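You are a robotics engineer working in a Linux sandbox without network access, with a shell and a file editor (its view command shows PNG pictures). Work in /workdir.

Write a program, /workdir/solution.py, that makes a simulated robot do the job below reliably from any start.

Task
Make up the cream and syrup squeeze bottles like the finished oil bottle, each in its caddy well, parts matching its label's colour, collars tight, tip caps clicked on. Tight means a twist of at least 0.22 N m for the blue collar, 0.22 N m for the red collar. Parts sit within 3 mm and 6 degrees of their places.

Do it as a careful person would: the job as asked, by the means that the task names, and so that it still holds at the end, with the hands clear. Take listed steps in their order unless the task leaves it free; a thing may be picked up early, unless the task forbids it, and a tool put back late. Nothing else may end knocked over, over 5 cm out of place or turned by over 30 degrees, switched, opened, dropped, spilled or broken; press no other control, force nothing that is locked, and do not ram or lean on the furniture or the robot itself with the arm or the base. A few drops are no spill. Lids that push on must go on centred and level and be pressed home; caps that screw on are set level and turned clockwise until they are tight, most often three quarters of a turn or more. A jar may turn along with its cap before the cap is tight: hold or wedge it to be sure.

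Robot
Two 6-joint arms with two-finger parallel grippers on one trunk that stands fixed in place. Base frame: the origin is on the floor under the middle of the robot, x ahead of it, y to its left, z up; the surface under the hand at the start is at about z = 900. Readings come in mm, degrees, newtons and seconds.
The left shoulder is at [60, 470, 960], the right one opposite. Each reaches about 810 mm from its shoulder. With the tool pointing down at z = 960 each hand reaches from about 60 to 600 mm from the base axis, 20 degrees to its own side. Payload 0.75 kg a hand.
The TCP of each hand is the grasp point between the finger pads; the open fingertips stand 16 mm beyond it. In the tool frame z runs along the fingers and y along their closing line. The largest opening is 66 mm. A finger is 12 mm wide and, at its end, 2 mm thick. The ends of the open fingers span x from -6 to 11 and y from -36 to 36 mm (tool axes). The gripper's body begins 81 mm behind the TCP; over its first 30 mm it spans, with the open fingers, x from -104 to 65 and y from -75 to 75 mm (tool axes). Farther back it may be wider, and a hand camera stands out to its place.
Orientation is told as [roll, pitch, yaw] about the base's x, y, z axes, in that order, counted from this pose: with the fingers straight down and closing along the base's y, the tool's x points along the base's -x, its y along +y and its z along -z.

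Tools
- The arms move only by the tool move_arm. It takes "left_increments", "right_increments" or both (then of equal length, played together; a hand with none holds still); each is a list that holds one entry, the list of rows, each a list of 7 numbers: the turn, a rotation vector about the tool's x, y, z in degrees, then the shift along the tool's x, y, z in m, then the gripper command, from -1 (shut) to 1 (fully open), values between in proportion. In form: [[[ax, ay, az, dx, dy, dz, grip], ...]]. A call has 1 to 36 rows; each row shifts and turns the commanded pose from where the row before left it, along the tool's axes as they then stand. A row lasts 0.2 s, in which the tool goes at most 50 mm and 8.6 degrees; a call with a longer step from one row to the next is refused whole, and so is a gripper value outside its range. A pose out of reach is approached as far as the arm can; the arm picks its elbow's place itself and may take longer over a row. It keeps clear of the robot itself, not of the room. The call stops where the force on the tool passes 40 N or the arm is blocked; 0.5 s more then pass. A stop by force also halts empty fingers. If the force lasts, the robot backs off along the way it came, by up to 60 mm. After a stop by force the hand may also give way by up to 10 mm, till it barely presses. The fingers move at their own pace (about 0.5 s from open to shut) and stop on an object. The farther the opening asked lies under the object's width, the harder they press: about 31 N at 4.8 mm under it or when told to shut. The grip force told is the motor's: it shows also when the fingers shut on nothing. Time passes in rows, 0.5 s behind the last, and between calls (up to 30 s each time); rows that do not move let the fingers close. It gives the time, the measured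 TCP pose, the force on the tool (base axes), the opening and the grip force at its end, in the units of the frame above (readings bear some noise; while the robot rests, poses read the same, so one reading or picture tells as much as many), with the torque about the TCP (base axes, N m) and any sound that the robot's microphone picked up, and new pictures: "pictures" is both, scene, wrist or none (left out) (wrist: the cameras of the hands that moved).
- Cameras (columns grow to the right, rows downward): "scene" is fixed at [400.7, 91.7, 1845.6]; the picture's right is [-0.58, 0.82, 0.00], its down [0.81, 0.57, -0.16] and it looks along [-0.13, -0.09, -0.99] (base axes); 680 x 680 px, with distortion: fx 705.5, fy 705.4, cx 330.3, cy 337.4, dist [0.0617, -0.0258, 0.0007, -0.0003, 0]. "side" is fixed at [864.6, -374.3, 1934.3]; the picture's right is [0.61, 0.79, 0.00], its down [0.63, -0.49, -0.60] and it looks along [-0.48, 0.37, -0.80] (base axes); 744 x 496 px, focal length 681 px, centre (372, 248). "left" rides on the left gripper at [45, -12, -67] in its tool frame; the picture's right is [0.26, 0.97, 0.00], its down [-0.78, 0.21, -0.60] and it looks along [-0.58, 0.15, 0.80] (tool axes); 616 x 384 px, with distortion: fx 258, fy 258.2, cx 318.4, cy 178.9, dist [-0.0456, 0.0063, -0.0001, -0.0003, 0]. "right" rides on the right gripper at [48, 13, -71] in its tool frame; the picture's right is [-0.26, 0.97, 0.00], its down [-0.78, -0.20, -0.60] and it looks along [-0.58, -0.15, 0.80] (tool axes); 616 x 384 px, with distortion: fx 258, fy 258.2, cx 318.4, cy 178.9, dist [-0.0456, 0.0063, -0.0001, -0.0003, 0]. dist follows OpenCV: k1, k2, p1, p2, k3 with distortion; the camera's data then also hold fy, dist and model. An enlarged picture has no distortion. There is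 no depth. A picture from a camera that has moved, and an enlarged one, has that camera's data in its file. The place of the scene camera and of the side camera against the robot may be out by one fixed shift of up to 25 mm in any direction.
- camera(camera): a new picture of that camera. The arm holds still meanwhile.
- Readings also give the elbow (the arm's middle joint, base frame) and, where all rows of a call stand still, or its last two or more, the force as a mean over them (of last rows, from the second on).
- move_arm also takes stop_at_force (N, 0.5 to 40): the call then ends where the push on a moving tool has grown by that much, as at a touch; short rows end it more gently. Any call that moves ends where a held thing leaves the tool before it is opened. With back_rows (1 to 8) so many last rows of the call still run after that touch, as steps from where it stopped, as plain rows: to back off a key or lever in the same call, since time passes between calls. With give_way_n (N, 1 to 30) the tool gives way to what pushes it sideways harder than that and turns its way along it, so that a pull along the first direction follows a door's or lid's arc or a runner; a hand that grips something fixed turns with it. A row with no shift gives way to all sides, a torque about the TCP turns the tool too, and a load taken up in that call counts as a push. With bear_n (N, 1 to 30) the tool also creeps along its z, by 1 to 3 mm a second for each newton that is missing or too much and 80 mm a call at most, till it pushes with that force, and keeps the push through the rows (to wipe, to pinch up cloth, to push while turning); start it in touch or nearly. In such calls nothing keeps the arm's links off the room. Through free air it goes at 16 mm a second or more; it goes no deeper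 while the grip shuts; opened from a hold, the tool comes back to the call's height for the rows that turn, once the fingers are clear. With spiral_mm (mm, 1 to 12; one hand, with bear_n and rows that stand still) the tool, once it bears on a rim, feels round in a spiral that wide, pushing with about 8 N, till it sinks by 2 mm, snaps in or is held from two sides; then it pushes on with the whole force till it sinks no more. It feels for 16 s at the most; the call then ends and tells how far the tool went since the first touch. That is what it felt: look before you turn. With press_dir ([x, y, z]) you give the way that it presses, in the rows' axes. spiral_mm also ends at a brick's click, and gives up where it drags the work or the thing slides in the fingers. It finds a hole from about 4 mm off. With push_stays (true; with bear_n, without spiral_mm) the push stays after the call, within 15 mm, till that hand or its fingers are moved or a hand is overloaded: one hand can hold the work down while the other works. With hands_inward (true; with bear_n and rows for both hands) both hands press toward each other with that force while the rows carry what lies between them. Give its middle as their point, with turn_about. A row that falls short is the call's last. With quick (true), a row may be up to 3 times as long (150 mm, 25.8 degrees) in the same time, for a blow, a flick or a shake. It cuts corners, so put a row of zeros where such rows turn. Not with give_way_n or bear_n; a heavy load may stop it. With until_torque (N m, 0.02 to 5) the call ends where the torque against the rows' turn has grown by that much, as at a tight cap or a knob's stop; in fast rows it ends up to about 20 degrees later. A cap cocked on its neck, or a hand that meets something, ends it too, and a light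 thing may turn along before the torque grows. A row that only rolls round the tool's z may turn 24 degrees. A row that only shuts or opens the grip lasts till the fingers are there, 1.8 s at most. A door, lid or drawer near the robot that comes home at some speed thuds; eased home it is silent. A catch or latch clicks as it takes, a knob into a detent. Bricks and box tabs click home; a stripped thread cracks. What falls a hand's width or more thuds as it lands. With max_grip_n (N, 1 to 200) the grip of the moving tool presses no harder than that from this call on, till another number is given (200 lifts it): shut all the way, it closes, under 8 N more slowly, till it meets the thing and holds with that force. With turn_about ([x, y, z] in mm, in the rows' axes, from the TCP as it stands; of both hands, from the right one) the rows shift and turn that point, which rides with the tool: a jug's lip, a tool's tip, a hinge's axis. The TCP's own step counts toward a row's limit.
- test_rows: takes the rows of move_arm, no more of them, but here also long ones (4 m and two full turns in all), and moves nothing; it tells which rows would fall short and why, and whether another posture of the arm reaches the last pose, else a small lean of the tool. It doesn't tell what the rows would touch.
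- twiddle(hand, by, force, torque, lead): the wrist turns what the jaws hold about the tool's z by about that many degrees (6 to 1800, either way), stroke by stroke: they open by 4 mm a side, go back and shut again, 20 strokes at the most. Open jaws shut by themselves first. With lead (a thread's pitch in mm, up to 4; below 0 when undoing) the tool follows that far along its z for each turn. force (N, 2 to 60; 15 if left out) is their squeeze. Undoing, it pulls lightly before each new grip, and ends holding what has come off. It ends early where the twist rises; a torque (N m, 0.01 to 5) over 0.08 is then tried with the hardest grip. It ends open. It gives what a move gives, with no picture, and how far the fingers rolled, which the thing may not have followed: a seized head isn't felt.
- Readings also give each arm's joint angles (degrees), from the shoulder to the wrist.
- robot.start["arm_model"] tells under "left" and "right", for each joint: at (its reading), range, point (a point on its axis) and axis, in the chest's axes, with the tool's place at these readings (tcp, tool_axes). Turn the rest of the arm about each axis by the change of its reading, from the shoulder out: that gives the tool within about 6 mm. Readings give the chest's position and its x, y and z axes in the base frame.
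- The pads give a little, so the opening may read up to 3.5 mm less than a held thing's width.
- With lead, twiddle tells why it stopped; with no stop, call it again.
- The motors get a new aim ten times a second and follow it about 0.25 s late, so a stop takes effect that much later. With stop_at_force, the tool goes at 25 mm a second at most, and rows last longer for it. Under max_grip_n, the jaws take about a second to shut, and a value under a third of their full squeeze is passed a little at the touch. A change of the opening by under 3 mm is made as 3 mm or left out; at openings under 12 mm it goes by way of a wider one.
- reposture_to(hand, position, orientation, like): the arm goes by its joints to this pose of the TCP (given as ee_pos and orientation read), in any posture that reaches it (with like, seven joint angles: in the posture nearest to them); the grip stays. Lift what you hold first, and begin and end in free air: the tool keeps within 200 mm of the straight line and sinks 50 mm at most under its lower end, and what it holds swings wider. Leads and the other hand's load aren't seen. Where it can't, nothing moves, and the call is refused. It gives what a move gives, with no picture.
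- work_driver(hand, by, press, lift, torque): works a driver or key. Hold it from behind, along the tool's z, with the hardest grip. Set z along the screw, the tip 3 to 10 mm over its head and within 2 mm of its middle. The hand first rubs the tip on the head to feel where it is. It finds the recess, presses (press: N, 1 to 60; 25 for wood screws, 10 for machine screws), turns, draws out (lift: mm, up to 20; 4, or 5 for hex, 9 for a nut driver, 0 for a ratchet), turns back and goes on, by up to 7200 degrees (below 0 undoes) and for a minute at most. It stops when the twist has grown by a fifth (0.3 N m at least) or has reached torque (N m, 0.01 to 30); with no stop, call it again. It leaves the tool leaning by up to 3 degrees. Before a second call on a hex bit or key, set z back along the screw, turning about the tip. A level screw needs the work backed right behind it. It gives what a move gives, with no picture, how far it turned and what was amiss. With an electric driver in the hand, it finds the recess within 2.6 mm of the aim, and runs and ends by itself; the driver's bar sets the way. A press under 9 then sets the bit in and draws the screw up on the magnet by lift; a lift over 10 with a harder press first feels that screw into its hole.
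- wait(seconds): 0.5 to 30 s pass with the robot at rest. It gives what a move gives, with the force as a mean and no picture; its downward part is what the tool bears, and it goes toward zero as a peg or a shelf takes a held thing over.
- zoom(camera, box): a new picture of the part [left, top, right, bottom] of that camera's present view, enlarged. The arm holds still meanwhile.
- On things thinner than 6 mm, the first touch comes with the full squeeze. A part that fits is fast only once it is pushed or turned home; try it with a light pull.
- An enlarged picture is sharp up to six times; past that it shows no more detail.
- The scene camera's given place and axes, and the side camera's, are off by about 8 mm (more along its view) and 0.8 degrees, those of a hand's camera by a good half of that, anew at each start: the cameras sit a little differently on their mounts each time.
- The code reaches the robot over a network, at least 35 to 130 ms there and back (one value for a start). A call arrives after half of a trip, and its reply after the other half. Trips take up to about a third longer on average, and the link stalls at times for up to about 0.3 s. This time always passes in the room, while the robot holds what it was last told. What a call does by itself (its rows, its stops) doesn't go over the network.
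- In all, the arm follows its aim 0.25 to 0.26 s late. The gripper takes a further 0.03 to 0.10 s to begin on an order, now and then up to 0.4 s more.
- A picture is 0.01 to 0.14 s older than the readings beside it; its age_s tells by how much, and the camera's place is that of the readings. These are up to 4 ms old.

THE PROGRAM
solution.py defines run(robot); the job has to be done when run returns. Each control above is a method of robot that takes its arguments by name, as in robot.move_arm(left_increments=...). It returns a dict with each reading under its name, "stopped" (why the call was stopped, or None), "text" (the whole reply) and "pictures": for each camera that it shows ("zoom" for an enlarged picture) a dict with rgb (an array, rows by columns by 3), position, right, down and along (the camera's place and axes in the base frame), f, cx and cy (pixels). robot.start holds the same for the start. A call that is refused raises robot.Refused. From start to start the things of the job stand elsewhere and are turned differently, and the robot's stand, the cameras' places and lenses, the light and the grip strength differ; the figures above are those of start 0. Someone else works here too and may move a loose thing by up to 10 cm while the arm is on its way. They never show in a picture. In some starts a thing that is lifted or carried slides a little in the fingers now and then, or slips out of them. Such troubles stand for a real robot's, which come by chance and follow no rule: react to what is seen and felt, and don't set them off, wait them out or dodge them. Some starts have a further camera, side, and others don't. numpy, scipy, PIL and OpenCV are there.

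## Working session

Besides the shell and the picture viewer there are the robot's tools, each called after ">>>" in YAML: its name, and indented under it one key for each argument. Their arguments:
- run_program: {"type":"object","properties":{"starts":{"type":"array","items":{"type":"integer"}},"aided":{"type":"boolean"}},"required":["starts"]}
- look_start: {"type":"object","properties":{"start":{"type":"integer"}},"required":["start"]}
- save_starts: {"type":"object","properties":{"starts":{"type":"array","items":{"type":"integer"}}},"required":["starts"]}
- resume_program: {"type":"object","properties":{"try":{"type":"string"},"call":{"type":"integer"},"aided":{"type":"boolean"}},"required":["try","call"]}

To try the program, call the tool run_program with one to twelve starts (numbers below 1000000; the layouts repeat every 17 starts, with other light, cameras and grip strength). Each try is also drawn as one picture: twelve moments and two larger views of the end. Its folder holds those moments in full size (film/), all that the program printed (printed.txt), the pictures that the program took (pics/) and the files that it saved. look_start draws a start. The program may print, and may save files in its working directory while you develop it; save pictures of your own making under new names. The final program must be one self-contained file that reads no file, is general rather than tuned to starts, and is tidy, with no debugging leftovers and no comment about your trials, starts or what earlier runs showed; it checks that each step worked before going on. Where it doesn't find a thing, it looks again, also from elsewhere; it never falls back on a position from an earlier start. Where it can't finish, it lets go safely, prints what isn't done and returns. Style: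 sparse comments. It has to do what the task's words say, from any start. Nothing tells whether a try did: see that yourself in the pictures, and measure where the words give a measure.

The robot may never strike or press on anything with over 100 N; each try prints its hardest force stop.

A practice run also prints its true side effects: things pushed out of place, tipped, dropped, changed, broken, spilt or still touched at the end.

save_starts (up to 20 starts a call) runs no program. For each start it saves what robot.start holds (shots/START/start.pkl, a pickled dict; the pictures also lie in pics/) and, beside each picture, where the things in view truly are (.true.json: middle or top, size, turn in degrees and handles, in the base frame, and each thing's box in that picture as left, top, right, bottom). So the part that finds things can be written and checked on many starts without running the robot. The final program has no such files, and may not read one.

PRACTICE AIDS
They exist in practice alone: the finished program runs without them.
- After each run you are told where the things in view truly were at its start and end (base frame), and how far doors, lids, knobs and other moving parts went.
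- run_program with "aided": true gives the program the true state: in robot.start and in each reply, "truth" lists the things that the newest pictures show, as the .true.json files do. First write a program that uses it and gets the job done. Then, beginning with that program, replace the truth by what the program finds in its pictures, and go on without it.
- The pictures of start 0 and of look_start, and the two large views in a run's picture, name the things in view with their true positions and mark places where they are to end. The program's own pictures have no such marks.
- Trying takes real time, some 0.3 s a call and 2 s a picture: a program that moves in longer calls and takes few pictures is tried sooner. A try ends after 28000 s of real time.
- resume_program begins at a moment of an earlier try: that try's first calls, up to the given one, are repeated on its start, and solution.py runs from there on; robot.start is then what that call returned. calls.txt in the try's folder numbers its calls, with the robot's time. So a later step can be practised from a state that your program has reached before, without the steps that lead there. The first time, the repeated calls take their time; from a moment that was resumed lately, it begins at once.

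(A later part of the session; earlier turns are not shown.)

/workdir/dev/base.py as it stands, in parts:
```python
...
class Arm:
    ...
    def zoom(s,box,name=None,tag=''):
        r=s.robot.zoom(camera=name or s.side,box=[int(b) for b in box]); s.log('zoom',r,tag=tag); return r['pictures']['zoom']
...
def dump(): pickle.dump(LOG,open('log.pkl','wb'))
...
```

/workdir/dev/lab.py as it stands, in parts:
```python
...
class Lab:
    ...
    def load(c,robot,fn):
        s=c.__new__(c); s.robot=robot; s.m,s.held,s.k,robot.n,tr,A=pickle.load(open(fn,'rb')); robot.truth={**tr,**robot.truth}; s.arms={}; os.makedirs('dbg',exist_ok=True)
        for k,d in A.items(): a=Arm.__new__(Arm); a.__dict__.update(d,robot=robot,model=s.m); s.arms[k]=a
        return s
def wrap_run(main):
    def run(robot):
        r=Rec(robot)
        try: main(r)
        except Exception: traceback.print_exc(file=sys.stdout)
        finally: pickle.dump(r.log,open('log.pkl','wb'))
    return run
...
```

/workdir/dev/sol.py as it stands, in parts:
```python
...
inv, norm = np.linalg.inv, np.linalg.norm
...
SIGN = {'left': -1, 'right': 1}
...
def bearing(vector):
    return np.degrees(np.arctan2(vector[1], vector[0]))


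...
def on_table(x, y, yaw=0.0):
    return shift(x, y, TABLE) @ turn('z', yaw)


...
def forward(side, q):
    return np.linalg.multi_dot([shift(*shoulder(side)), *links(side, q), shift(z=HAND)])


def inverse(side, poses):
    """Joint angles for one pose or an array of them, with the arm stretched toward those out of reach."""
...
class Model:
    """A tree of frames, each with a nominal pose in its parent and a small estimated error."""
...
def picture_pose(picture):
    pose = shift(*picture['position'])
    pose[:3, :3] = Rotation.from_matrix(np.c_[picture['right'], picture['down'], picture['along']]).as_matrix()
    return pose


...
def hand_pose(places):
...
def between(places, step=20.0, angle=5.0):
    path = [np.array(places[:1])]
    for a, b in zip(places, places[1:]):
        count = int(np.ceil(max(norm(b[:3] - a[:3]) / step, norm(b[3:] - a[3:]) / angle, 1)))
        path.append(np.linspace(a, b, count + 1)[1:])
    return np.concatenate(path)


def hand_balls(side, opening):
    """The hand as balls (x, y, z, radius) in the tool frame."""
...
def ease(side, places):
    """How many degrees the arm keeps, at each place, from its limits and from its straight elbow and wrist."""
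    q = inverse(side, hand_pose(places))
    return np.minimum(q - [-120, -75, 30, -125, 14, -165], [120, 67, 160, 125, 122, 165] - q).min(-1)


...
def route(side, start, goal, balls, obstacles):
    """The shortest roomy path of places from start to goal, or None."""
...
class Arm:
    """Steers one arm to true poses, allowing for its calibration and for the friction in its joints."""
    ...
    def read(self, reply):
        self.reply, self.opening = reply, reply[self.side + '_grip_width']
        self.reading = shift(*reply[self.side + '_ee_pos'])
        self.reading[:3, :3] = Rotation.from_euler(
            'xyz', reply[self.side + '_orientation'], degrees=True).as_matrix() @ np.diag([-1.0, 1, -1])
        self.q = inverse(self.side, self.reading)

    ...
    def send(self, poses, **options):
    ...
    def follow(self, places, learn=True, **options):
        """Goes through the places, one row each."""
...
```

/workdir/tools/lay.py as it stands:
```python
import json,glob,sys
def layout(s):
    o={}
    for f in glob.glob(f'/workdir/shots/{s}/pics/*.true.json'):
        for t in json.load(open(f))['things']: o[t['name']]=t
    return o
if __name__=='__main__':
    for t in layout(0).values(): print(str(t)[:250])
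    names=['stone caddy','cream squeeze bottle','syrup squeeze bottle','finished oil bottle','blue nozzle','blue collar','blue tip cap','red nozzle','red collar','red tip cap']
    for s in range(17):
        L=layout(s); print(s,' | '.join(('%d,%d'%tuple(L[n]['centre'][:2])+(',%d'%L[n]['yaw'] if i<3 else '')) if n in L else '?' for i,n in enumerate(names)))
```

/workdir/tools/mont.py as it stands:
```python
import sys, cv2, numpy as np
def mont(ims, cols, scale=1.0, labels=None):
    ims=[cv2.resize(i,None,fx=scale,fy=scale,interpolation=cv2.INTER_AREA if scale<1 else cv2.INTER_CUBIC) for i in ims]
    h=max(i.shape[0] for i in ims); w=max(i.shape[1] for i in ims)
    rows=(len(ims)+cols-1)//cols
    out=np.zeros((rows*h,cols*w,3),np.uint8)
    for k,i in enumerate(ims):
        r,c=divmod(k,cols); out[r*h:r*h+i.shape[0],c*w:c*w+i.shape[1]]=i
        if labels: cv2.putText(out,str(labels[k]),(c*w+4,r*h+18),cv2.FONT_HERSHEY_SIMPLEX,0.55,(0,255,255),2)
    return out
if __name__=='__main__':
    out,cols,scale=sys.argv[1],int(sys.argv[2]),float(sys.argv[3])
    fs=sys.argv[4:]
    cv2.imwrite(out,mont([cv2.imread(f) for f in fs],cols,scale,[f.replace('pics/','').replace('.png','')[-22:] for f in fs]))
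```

View /workdir/start0/pics/000_scene.png

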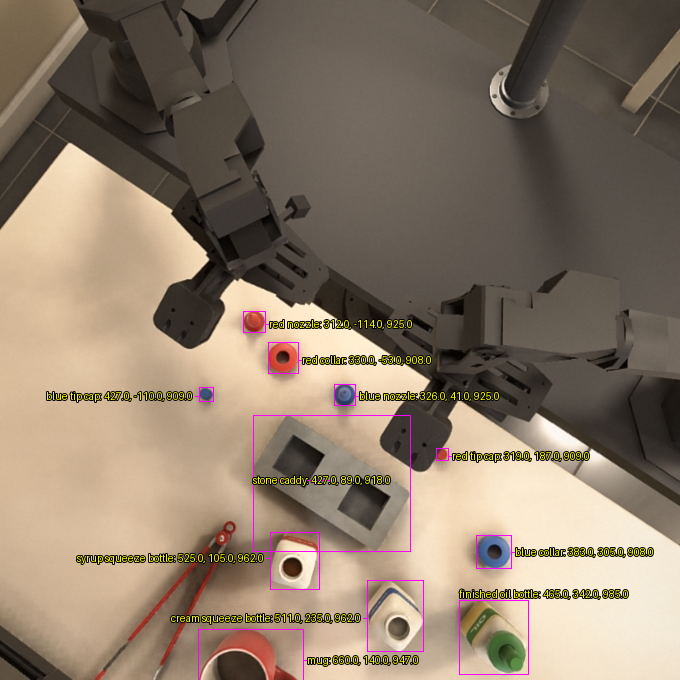

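View /workdir/start0/pics/000_side.png

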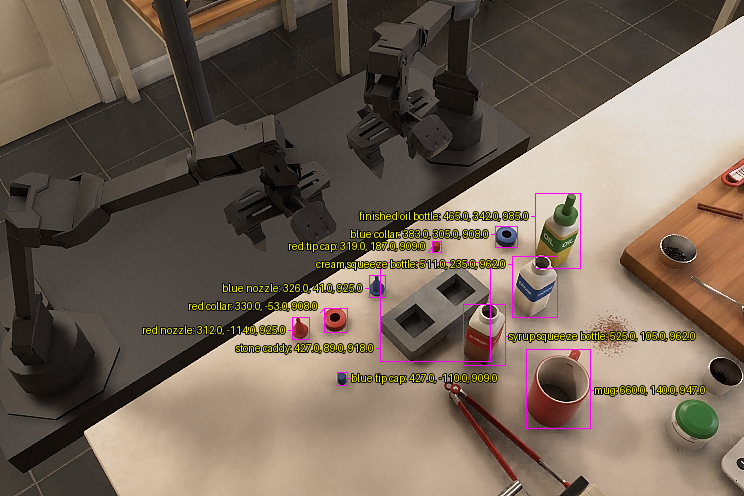

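```bash
cd /workdir; cat > dev/t6.py <<'E'
from dbg import *
from lay import layout
ims=[];lab=[]
for s in range(17):
    st=pickle.load(open(f'/workdir/shots/{s}/start.pkl','rb')); t=layout(s)['stone caddy']; T=on_table(*t['centre'][:2],t['yaw'])
    o=[]
    for c,p in st['pictures'].items():
        C=picture_pose(p); e=(inv(T)@C)[:3,3]
        if c in('scene','side'): o.append((c,np.round(C[:3,3]),'local eye y %d z %d'%(e[1],e[2])))
    print(s,t['yaw'],*o)
E
python3 dev/t6.py; ls runs/006_start2/pics | head -30
```

```text
0 -88.0 ('scene', array([ 401.,   92., 1846.]), 'local eye y -26 z 945') ('side', array([ 865., -374., 1934.]), 'local eye y 421 z 1034')
1 -88.0 ('scene', array([ 671., -318., 1650.]), 'local eye y 171 z 750') ('side', array([ 751.,  446., 1653.]), 'local eye y 278 z 753')
2 86.0 ('scene', array([ 430.,   -1., 1849.]), 'local eye y 6 z 948') ('side', array([ 655.,  591., 1550.]), 'local eye y -176 z 649')
3 -79.0 ('scene', array([ 540., -288., 1811.]), 'local eye y -17 z 911') ('side', array([ 590.,  468., 1577.]), 'local eye y 175 z 676')
4 104.0 ('scene', array([ 389.,  262., 1838.]), 'local eye y 27 z 937') ('side', array([ 859.,  412., 1527.]), 'local eye y -465 z 626')
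5 168.0 ('scene', array([ 204., -127., 1955.]), 'local eye y 328 z 1054') ('side', array([ 785., -368., 1808.]), 'local eye y 442 z 907')
6 162.0 ('scene', array([ 668., -523., 1559.]), 'local eye y 533 z 658') ('side', array([ 609.,  396., 1716.]), 'local eye y -323 z 815')
7 -2.0 ('scene', array([ 209.,  270., 1950.]), 'local eye y 269 z 1049') ('side', array([ 867., -182., 1737.]), 'local eye y -159 z 837')
8 -90.0 ('scene', array([ 242.,  -84., 1802.]), 'local eye y -202 z 902') ('side', array([ 744., -330., 1513.]), 'local eye y 299 z 612')
9 -95.0 ('scene', array([ 478.,  137., 1812.]), 'local eye y -1 z 911') ('side', array([ 710., -449., 1477.]), 'local eye y 281 z 577')
10 -90.0 ('scene', array([ 368., -137., 1795.]), 'local eye y -76 z 895') ('side', array([ 365.,  560., 1507.]), 'local eye y -79 z 606')
11 73.0 ('scene', array([ 582., -110., 1904.]), 'local eye y -82 z 1003') ('side', array([ 203.,  615., 1728.]), 'local eye y 491 z 827')
12 172.0 ('scene', array([ 409.,   58., 1816.]), 'local eye y -56 z 916') ('side', array([ 701., -421., 1564.]), 'local eye y 377 z 663')
13 -9.0 ('scene', array([ 795., -184., 1578.]), 'local eye y -281 z 678') ('side', array([ 584.,  536., 1577.]), 'local eye y 396 z 676')
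14 -82.0 ('scene', array([ 672.,  522., 1707.]), 'local eye y 366 z 806') ('side', array([ 792., -427., 1705.]), 'local eye y 353 z 804')
15 -97.0 ('scene', array([ 528.,    2., 1820.]), 'local eye y 96 z 920') ('side', array([ 709.,  492., 1483.]), 'local eye y 215 z 583')
16 -72.0 ('scene', array([ 524.,    1., 1811.]), 'local eye y 55 z 910') ('side', array([ 584.,  633., 1504.]), 'local eye y 308 z 603')
000_left.json
000_left.png
000_right.json
000_right.png
000_scene.json
000_scene.png
000_side.json
000_side.png
```

```bash
cd /workdir; ls runs/007_start0/dbg | head -20; python3 tools/mont.py view/a.png 2 0.9 runs/007_start0/dbg/00{2,4,6}.png runs/007_start0/dbg/008.png
```

```text
001.png
002.png
003.png
004.png
005.png
006.png
007.png
008.png
009.png
010.png
011.png
012.png
013.png
014.png
015.png
016.png
017.png
```

View /workdir/view/a.png

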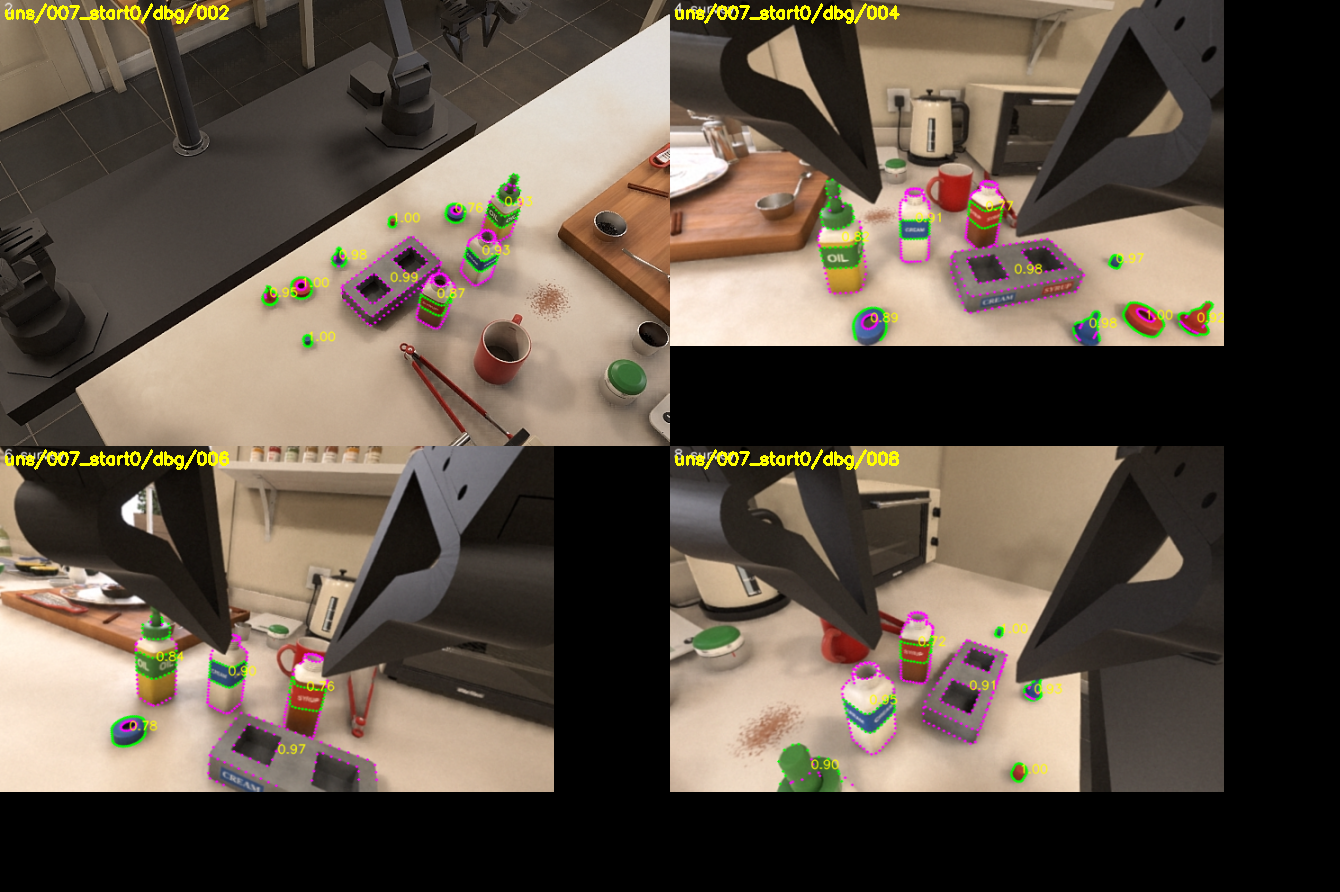

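```bash
cd /workdir; cat > solution.py <<'E'
import sys; sys.path.insert(0,'/workdir/dev')
from lab import *
def main(robot):
    m=Model(); arms={k:Arm(robot,m,k) for k in SIGN}; D={'start':{k:v for k,v in robot.start.items() if k!='pictures'},'start_pictures':robot.start['pictures'],'stations':[]}
    def go(a,p):
        r=route(a.side,a.place,np.array(p,float),hand_balls(a.side,66),[(500,0,0,250,600,1,1080)]); a.follow(between(r,25)[1:])
    def shoot(cam,tag,tiles=(),a=None):
        p=robot.camera(camera=cam)['pictures'][cam]; h,w=p['rgb'].shape[:2]
        T=[robot.zoom(camera=cam,box=[int(i*w/n),int(j*h/n),int((i+1)*w/n),int((j+1)*h/n)])['pictures']['zoom'] for i,j,n in tiles]
        D['stations'].append(dict(cam=cam,tag=tag,picture=p,tiles=T,opening=a and a.opening))
    for a in arms.values(): g=-SIGN[a.side]; go(a,(230,450*g,1160,0,10))
    shoot('scene','scene',[(i,j,3) for i in range(3) for j in range(3)])
    if 'side' in robot.start['pictures']: shoot('side','side')
    for a in arms.values():
        g=-SIGN[a.side]; shoot(a.side,'P',a=a)
        go(a,(200,280*g,1170,-15*g,20)); shoot(a.side,'A',[(i,j,3) for i in range(3) for j in range(2)],a)
        go(a,(250,110*g,1140,-10*g,20)); shoot(a.side,'B',a=a)
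        go(a,(420,330*g,1160,-80*g,15)); shoot(a.side,'C',a=a)
        go(a,(230,450*g,1160,0,10))
    D['truth']=robot.truth; pickle.dump(D,open('data.pkl','wb'))
run=wrap_run(main)
E
python3 - <<'E'
import sys; sys.path.insert(0,'/workdir/dev')
from dbg import *
for p in [(230,450,1160,0,10),(200,280,1170,-15,20),(250,110,1140,-10,20),(420,330,1160,-80,15)]:
    print(p,ease('left',np.array([p],float)),inverse('left',hand_pose(p)))
E
```

```text
(230, 450, 1160, 0, 10) [17.62] [  8.41 -37.78 103.5   -1.5  104.38   7.91]
(200, 280, 1170, -15, 20) [24.19] [ 66.78 -28.92  98.12 -15.74  97.81  47.84]
(250, 110, 1140, -10, 20) [28.38] [ 70.59   3.53  72.55 -17.37  93.62  57.92]
(420, 330, 1160, -80, 15) [19.66] [ 14.23   3.63  67.39  13.98 102.34 -61.97]
```

>>> run_program:
  starts: [102,103,104,105,106,107,108,109,110]
  aided: true

```text
start 102: the program ran to its end; ended at 35 s after 41 calls; force stops 0; side effects: none; picture: runs/012_start102/film.png
truly, at the start (base frame, mm): stone caddy middle [427.0, 89.0, 918.0], turned -88.0 degrees; cream squeeze bottle middle [511.0, 235.0, 962.0], turned -95.0 degrees; blue nozzle middle [326.0, 41.0, 925.0], turned -17.0 degrees; syrup squeeze bottle middle [525.0, 104.0, 962.0], turned 109.0 degrees; red nozzle middle [312.0, -114.0, 925.0], turned 118.0 degrees; blue collar middle [383.0, 305.0, 908.0], turned -10.0 degrees; blue tip cap middle [427.0, -110.0, 909.0], turned 159.0 degrees; red collar middle [330.0, -54.0, 908.0], turned -76.0 degrees; red tip cap middle [319.0, 187.0, 909.0], turned -82.0 degrees; finished oil bottle middle [465.0, 342.0, 985.0], turned -96.0 degrees; top baking cabinet drawer middle [477.0, -170.0, 779.0], slid to 0.0 (shut 0.0, open 475.0); mug middle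 [660.0, 140.0, 947.0], turned 110.0 degrees
truly, at the end (base frame, mm): stone caddy middle [427.0, 89.0, 918.0], turned -88.0 degrees; cream squeeze bottle middle [511.0, 235.0, 962.0], turned -95.0 degrees; blue nozzle middle [326.0, 41.0, 925.0], turned -17.0 degrees; syrup squeeze bottle middle [525.0, 104.0, 962.0], turned 109.0 degrees; red nozzle middle [312.0, -114.0, 925.0], turned 118.0 degrees; blue collar middle [383.0, 305.0, 908.0], turned -10.0 degrees; blue tip cap middle [427.0, -110.0, 909.0], turned 159.0 degrees; red collar middle [330.0, -54.0, 908.0], turned -76.0 degrees; red tip cap middle [319.0, 187.0, 909.0], turned -82.0 degrees; finished oil bottle middle [465.0, 342.0, 985.0], turned -96.0 degrees; steel vanilla cup middle [615.0, 482.0, 953.0], turned -90.0 degrees
truly, parts that move: top baking cabinet drawer slides from 0 (shut) to 475 (open) mm: 0 at the start, 0 to 0 on the way, 0 at the end; toaster oven temperature dial turns from 0 (shut) to 270 (open) degrees: 0 at the start, 0 to 0 on the way, 0 at the end; toaster oven door turns from 0 (shut) to 88 (open) degrees: -0 at the start, -0 to -0 on the way, -0 at the end; toaster oven timer dial turns from 0 (shut) to 270 (open) degrees: 0 at the start, 0 to 0 on the way, 0 at the end

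start 103: the program ran to its end; ended at 36 s after 41 calls; force stops 0; side effects: none; picture: runs/012_start103/film.png
truly, at the start (base frame, mm): stone caddy middle [486.0, 63.0, 918.0], turned -88.0 degrees; cream squeeze bottle middle [334.0, 375.0, 962.0], turned -115.0 degrees; blue nozzle middle [392.0, 139.0, 925.0], turned -38.0 degrees; syrup squeeze bottle middle [421.0, -116.0, 962.0], turned -10.0 degrees; red nozzle middle [510.0, -150.0, 925.0], turned -40.0 degrees; blue collar middle [345.0, 23.0, 908.0], turned 171.0 degrees; blue tip cap middle [378.0, 95.0, 909.0], turned 178.0 degrees; red collar middle [297.0, -67.0, 908.0], turned -130.0 degrees; red tip cap middle [421.0, -184.0, 909.0], turned 105.0 degrees; finished oil bottle middle [465.0, 342.0, 985.0], turned -96.0 degrees; mug middle [660.0, 140.0, 947.0], turned 110.0 degrees; top baking cabinet drawer middle [477.0, -170.0, 779.0], slid to 0.0 (shut 0.0, open 475.0); tongs middle [686.0, 29.0, 915.0], turned 0.0 degrees
truly, at the end (base frame, mm): stone caddy middle [486.0, 63.0, 918.0], turned -88.0 degrees; cream squeeze bottle middle [334.0, 375.0, 962.0], turned -115.0 degrees; blue nozzle middle [392.0, 139.0, 925.0], turned -38.0 degrees; syrup squeeze bottle middle [421.0, -116.0, 962.0], turned -10.0 degrees; red nozzle middle [510.0, -150.0, 925.0], turned -40.0 degrees; blue collar middle [345.0, 23.0, 908.0], turned 171.0 degrees; blue tip cap middle [378.0, 95.0, 909.0], turned 178.0 degrees; red collar middle [297.0, -67.0, 908.0], turned -130.0 degrees; red tip cap middle [421.0, -184.0, 909.0], turned 105.0 degrees; finished oil bottle middle [465.0, 342.0, 985.0], turned -96.0 degrees; steel vanilla cup middle [615.0, 482.0, 953.0], turned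 -90.0 degrees
truly, parts that move: top baking cabinet drawer slides from 0 (shut) to 475 (open) mm: 0 at the start, 0 to 0 on the way, 0 at the end; toaster oven temperature dial turns from 0 (shut) to 270 (open) degrees: 0 at the start, 0 to 0 on the way, 0 at the end; toaster oven door turns from 0 (shut) to 88 (open) degrees: -0 at the start, -0 to -0 on the way, -0 at the end; toaster oven timer dial turns from 0 (shut) to 270 (open) degrees: 0 at the start, 0 to 0 on the way, 0 at the end

start 104: the program ran to its end; ended at 36 s after 41 calls; force stops 0; side effects: none; picture: runs/012_start104/film.png
truly, at the start (base frame, mm): stone caddy middle [444.0, 110.0, 918.0], turned 86.0 degrees; cream squeeze bottle middle [380.0, 271.0, 962.0], turned 156.0 degrees; blue nozzle middle [337.0, 80.0, 925.0], turned 102.0 degrees; syrup squeeze bottle middle [421.0, -69.0, 962.0], turned 78.0 degrees; red nozzle middle [394.0, -204.0, 925.0], turned -160.0 degrees; blue collar middle [375.0, 362.0, 908.0], turned -46.0 degrees; blue tip cap middle [367.0, -4.0, 909.0], turned -158.0 degrees; red collar middle [289.0, 285.0, 908.0], turned 0.0 degrees; red tip cap middle [510.0, -65.0, 909.0], turned -163.0 degrees; finished oil bottle middle [465.0, 392.0, 985.0], turned -96.0 degrees; top baking cabinet drawer middle [477.0, -120.0, 779.0], slid to 0.0 (shut 0.0, open 475.0); mug middle [660.0, 190.0, 947.0], turned 110.0 degrees
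truly, at the end (base frame, mm): stone caddy middle [444.0, 110.0, 918.0], turned 86.0 degrees; cream squeeze bottle middle [380.0, 271.0, 962.0], turned 156.0 degrees; blue nozzle middle [337.0, 80.0, 925.0], turned 102.0 degrees; syrup squeeze bottle middle [421.0, -69.0, 962.0], turned 78.0 degrees; red nozzle middle [394.0, -204.0, 925.0], turned -160.0 degrees; blue collar middle [375.0, 362.0, 908.0], turned -46.0 degrees; blue tip cap middle [367.0, -4.0, 909.0], turned -158.0 degrees; red collar middle [289.0, 285.0, 908.0], turned 0.0 degrees; red tip cap middle [510.0, -65.0, 909.0], turned -163.0 degrees; finished oil bottle middle [465.0, 392.0, 985.0], turned -96.0 degrees
truly, parts that move: top baking cabinet drawer slides from 0 (shut) to 475 (open) mm: 0 at the start, 0 to 0 on the way, 0 at the end; toaster oven temperature dial turns from 0 (shut) to 270 (open) degrees: 0 at the start, 0 to 0 on the way, 0 at the end; toaster oven timer dial turns from 0 (shut) to 270 (open) degrees: 0 at the start, 0 to 0 on the way, 0 at the end; toaster oven door turns from 0 (shut) to 88 (open) degrees: -0 at the start, -0 to -0 on the way, -0 at the end

start 105: the program ran to its end; ended at 34 s after 41 calls; force stops 0; side effects: none; picture: runs/012_start105/film.png
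truly, at the start (base frame, mm): stone caddy middle [508.0, -29.0, 918.0], turned -79.0 degrees; cream squeeze bottle middle [349.0, 113.0, 962.0], turned 77.0 degrees; blue nozzle middle [351.0, 10.0, 925.0], turned -125.0 degrees; syrup squeeze bottle middle [385.0, -162.0, 962.0], turned 38.0 degrees; red nozzle middle [453.0, -235.0, 925.0], turned -82.0 degrees; blue collar middle [379.0, 199.0, 908.0], turned 52.0 degrees; blue tip cap middle [406.0, 50.0, 909.0], turned 78.0 degrees; red collar middle [395.0, -366.0, 908.0], turned -121.0 degrees; red tip cap middle [410.0, -66.0, 909.0], turned 117.0 degrees; finished oil bottle middle [515.0, 192.0, 985.0], turned -96.0 degrees; top baking cabinet drawer middle [527.0, -320.0, 779.0], slid to 0.0 (shut 0.0, open 475.0)
truly, at the end (base frame, mm): stone caddy middle [508.0, -29.0, 918.0], turned -79.0 degrees; cream squeeze bottle middle [349.0, 113.0, 962.0], turned 77.0 degrees; blue nozzle middle [351.0, 10.0, 925.0], turned -125.0 degrees; syrup squeeze bottle middle [385.0, -162.0, 962.0], turned 38.0 degrees; red nozzle middle [453.0, -235.0, 925.0], turned -82.0 degrees; blue collar middle [379.0, 199.0, 908.0], turned 52.0 degrees; blue tip cap middle [406.0, 50.0, 909.0], turned 78.0 degrees; red collar middle [395.0, -366.0, 908.0], turned -121.0 degrees; red tip cap middle [410.0, -66.0, 909.0], turned 117.0 degrees; finished oil bottle middle [515.0, 192.0, 985.0], turned -96.0 degrees
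truly, parts that move: top baking cabinet drawer slides from 0 (shut) to 475 (open) mm: 0 at the start, 0 to 0 on the way, 0 at the end; toaster oven door turns from 0 (shut) to 88 (open) degrees: -0 at the start, -0 to -0 on the way, -0 at the end

start 106: the program ran to its end; ended at 34 s after 41 calls; force stops 0; side effects: none; picture: runs/012_start106/film.png
truly, at the start (base frame, mm): stone caddy middle [465.0, 70.0, 918.0], turned 104.0 degrees; cream squeeze bottle middle [429.0, 327.0, 962.0], turned 106.0 degrees; blue nozzle middle [371.0, 228.0, 925.0], turned 81.0 degrees; syrup squeeze bottle middle [364.0, -109.0, 962.0], turned 158.0 degrees; red nozzle middle [501.0, -152.0, 925.0], turned 57.0 degrees; blue collar middle [339.0, 21.0, 908.0], turned -105.0 degrees; blue tip cap middle [342.0, 274.0, 909.0], turned -61.0 degrees; red collar middle [492.0, -78.0, 908.0], turned 41.0 degrees; red tip cap middle [434.0, -102.0, 909.0], turned -160.0 degrees; finished oil bottle middle [515.0, 292.0, 985.0], turned -96.0 degrees
truly, at the end (base frame, mm): stone caddy middle [465.0, 70.0, 918.0], turned 104.0 degrees; cream squeeze bottle middle [429.0, 327.0, 962.0], turned 106.0 degrees; blue nozzle middle [371.0, 228.0, 925.0], turned 81.0 degrees; syrup squeeze bottle middle [364.0, -109.0, 962.0], turned 158.0 degrees; red nozzle middle [501.0, -152.0, 925.0], turned 57.0 degrees; blue collar middle [339.0, 21.0, 908.0], turned -105.0 degrees; blue tip cap middle [342.0, 274.0, 909.0], turned -61.0 degrees; red collar middle [492.0, -78.0, 908.0], turned 41.0 degrees; red tip cap middle [434.0, -102.0, 909.0], turned -160.0 degrees; finished oil bottle middle [515.0, 292.0, 985.0], turned -96.0 degrees
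truly, parts that move: top baking cabinet drawer slides from 0 (shut) to 475 (open) mm: 0 at the start, 0 to 0 on the way, 0 at the end; toaster oven temperature dial turns from 0 (shut) to 270 (open) degrees: 0 at the start, 0 to 0 on the way, 0 at the end; toaster oven door turns from 0 (shut) to 88 (open) degrees: -0 at the start, -0 to -0 on the way, -0 at the end

start 107: the program ran to its end; ended at 33 s after 41 calls; force stops 0; side effects: none; picture: runs/012_start107/film.png
truly, at the start (base frame, mm): stone caddy middle [531.0, 139.0, 918.0], turned 168.0 degrees; cream squeeze bottle middle [546.0, 297.0, 962.0], turned -105.0 degrees; blue nozzle middle [407.0, 22.0, 925.0], turned -21.0 degrees; syrup squeeze bottle middle [455.0, -108.0, 962.0], turned -72.0 degrees; red nozzle middle [391.0, 296.0, 925.0], turned 176.0 degrees; blue collar middle [485.0, 382.0, 908.0], turned 25.0 degrees; blue tip cap middle [378.0, 81.0, 909.0], turned 166.0 degrees; red collar middle [568.0, -12.0, 908.0], turned 63.0 degrees; red tip cap middle [430.0, 230.0, 909.0], turned 68.0 degrees; finished oil bottle middle [565.0, 392.0, 985.0], turned -96.0 degrees
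truly, at the end (base frame, mm): stone caddy middle [531.0, 139.0, 918.0], turned 168.0 degrees; cream squeeze bottle middle [546.0, 297.0, 962.0], turned -105.0 degrees; blue nozzle middle [407.0, 22.0, 925.0], turned -21.0 degrees; syrup squeeze bottle middle [455.0, -108.0, 962.0], turned -72.0 degrees; red nozzle middle [391.0, 296.0, 925.0], turned 176.0 degrees; blue collar middle [485.0, 382.0, 908.0], turned 25.0 degrees; blue tip cap middle [378.0, 81.0, 909.0], turned 166.0 degrees; red collar middle [568.0, -12.0, 908.0], turned 63.0 degrees; red tip cap middle [430.0, 230.0, 909.0], turned 68.0 degrees; finished oil bottle middle [565.0, 392.0, 985.0], turned -96.0 degrees

start 108: the program ran to its end; ended at 35 s after 41 calls; force stops 0; side effects: none; picture: runs/012_start108/film.png
truly, at the start (base frame, mm): stone caddy middle [477.0, 99.0, 918.0], turned 162.0 degrees; cream squeeze bottle middle [387.0, 309.0, 962.0], turned -119.0 degrees; blue nozzle middle [485.0, 232.0, 925.0], turned 64.0 degrees; syrup squeeze bottle middle [467.0, -294.0, 962.0], turned -86.0 degrees; red nozzle middle [481.0, -111.0, 925.0], turned 49.0 degrees; blue collar middle [437.0, -51.0, 908.0], turned -73.0 degrees; blue tip cap middle [336.0, 187.0, 909.0], turned -101.0 degrees; red collar middle [534.0, -40.0, 908.0], turned -82.0 degrees; red tip cap middle [400.0, 207.0, 909.0], turned 57.0 degrees; finished oil bottle middle [515.0, 292.0, 985.0], turned -96.0 degrees
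truly, at the end (base frame, mm): stone caddy middle [477.0, 99.0, 918.0], turned 162.0 degrees; cream squeeze bottle middle [387.0, 309.0, 962.0], turned -119.0 degrees; blue nozzle middle [485.0, 232.0, 925.0], turned 64.0 degrees; syrup squeeze bottle middle [467.0, -294.0, 962.0], turned -86.0 degrees; red nozzle middle [481.0, -111.0, 925.0], turned 49.0 degrees; blue collar middle [437.0, -51.0, 908.0], turned -73.0 degrees; blue tip cap middle [336.0, 187.0, 909.0], turned -101.0 degrees; red collar middle [534.0, -40.0, 908.0], turned -82.0 degrees; red tip cap middle [400.0, 207.0, 909.0], turned 57.0 degrees; finished oil bottle middle [515.0, 292.0, 985.0], turned -96.0 degrees
truly, parts that move: top baking cabinet drawer slides from 0 (shut) to 475 (open) mm: 0 at the start, 0 to 0 on the way, 0 at the end; toaster oven temperature dial turns from 0 (shut) to 270 (open) degrees: 0 at the start, 0 to 0 on the way, 0 at the end; toaster oven door turns from 0 (shut) to 88 (open) degrees: -0 at the start, -0 to -0 on the way, -0 at the end

start 109: the program ran to its end; ended at 35 s after 41 calls; force stops 0; side effects: none; picture: runs/012_start109/film.png
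truly, at the start (base frame, mm): stone caddy middle [416.0, -7.0, 918.0], turned -2.0 degrees; cream squeeze bottle middle [335.0, 170.0, 962.0], turned 165.0 degrees; blue nozzle middle [315.0, -182.0, 925.0], turned 123.0 degrees; syrup squeeze bottle middle [506.0, -321.0, 962.0], turned 151.0 degrees; red nozzle middle [446.0, -222.0, 925.0], turned -29.0 degrees; blue collar middle [414.0, 121.0, 908.0], turned -22.0 degrees; blue tip cap middle [336.0, 85.0, 909.0], turned -155.0 degrees; red collar middle [383.0, -125.0, 908.0], turned 145.0 degrees; red tip cap middle [413.0, -298.0, 909.0], turned 32.0 degrees; cinnamon stick middle [603.0, 487.0, 942.0], turned -148.0 degrees; finished oil bottle middle [465.0, 192.0, 985.0], turned -96.0 degrees; steel vanilla cup middle [615.0, 332.0, 953.0], turned -90.0 degrees; top baking cabinet drawer middle [477.0, -320.0, 779.0], slid to 0.0 (shut 0.0, open 475.0)
truly, at the end (base frame, mm): stone caddy middle [416.0, -7.0, 918.0], turned -2.0 degrees; cream squeeze bottle middle [335.0, 170.0, 962.0], turned 165.0 degrees; blue nozzle middle [315.0, -182.0, 925.0], turned 123.0 degrees; syrup squeeze bottle middle [506.0, -321.0, 962.0], turned 151.0 degrees; red nozzle middle [446.0, -222.0, 925.0], turned -29.0 degrees; blue collar middle [414.0, 121.0, 908.0], turned -22.0 degrees; blue tip cap middle [336.0, 85.0, 909.0], turned -155.0 degrees; red collar middle [383.0, -125.0, 908.0], turned 145.0 degrees; red tip cap middle [413.0, -298.0, 909.0], turned 32.0 degrees; finished oil bottle middle [465.0, 192.0, 985.0], turned -96.0 degrees
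truly, parts that move: top baking cabinet drawer slides from 0 (shut) to 475 (open) mm: 0 at the start, 0 to 0 on the way, 0 at the end; toaster oven door turns from 0 (shut) to 88 (open) degrees: -0 at the start, -0 to -0 on the way, -0 at the end

start 110: the program ran to its end; ended at 34 s after 41 calls; force stops 0; side effects: none; picture: runs/012_start110/film.png
truly, at the start (base frame, mm): stone caddy middle [445.0, 30.0, 918.0], turned -90.0 degrees; cream squeeze bottle middle [330.0, 44.0, 962.0], turned -127.0 degrees; blue nozzle middle [488.0, 205.0, 925.0], turned -10.0 degrees; syrup squeeze bottle middle [475.0, -134.0, 962.0], turned 134.0 degrees; red nozzle middle [398.0, 170.0, 925.0], turned -4.0 degrees; blue collar middle [340.0, 125.0, 908.0], turned 79.0 degrees; blue tip cap middle [304.0, 231.0, 909.0], turned 101.0 degrees; red collar middle [334.0, -80.0, 908.0], turned 46.0 degrees; red tip cap middle [400.0, -155.0, 909.0], turned 147.0 degrees; finished oil bottle middle [465.0, 292.0, 985.0], turned -96.0 degrees; steel vanilla cup middle [615.0, 432.0, 953.0], turned -90.0 degrees; mug middle [660.0, 90.0, 947.0], turned 110.0 degrees
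truly, at the end (base frame, mm): stone caddy middle [445.0, 30.0, 918.0], turned -90.0 degrees; cream squeeze bottle middle [330.0, 44.0, 962.0], turned -127.0 degrees; blue nozzle middle [488.0, 205.0, 925.0], turned -10.0 degrees; syrup squeeze bottle middle [475.0, -134.0, 962.0], turned 134.0 degrees; red nozzle middle [398.0, 170.0, 925.0], turned -4.0 degrees; blue collar middle [340.0, 125.0, 908.0], turned 79.0 degrees; blue tip cap middle [304.0, 231.0, 909.0], turned 101.0 degrees; red collar middle [334.0, -80.0, 908.0], turned 46.0 degrees; red tip cap middle [400.0, -155.0, 909.0], turned 147.0 degrees; finished oil bottle middle [465.0, 292.0, 985.0], turned -96.0 degrees; steel vanilla cup middle [615.0, 432.0, 953.0], turned -90.0 degrees
truly, parts that move: top baking cabinet drawer slides from 0 (shut) to 475 (open) mm: 0 at the start, 0 to 0 on the way, 0 at the end; toaster oven temperature dial turns from 0 (shut) to 270 (open) degrees: 0 at the start, 0 to 0 on the way, 0 at the end; toaster oven door turns from 0 (shut) to 88 (open) degrees: -0 at the start, -0 to -0 on the way, -0 at the end; toaster oven timer dial turns from 0 (shut) to 270 (open) degrees: 0 at the start, 0 to 0 on the way, 0 at the end
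```

```bash
cd /workdir; python3 - <<'E'
s=open('solution.py').read()
s=s.replace("""        go(a,(230,450*g,1160,0,10))
    D['truth']""","""        rng=np.random.default_rng(int(abs(robot.start['left_ee_pos'][0])*10)+g); x,y,t=[(380,90,30),(440,20,42),(400,200,25)][rng.integers(3)]
        go(a,(x,y*g,1125,g*bearing([x-60,y-470])+rng.uniform(-25,25),t)); q0=inverse(a.side,a.command); log=[(q0,a.q)]; off=np.zeros(6)
        size=np.array([.35,1,.7,.5,.5,.5])
        for step,n in ((.25,10),(-.25,12),(.08,30),(-.12,20),(.5,1),(1.2,1),(.5,2),(-1.2,2),(-.3,3)):
            for k in range(n):
                off+=step*size; a.send([forward(a.side,q0+off)]); log.append((q0+off,a.q))
        D['stair '+a.side]=log
        go(a,(230,450*g,1160,0,10))
    D['truth']""")
open('solution.py','w').write(s)
E
```

```text
(no output)
```

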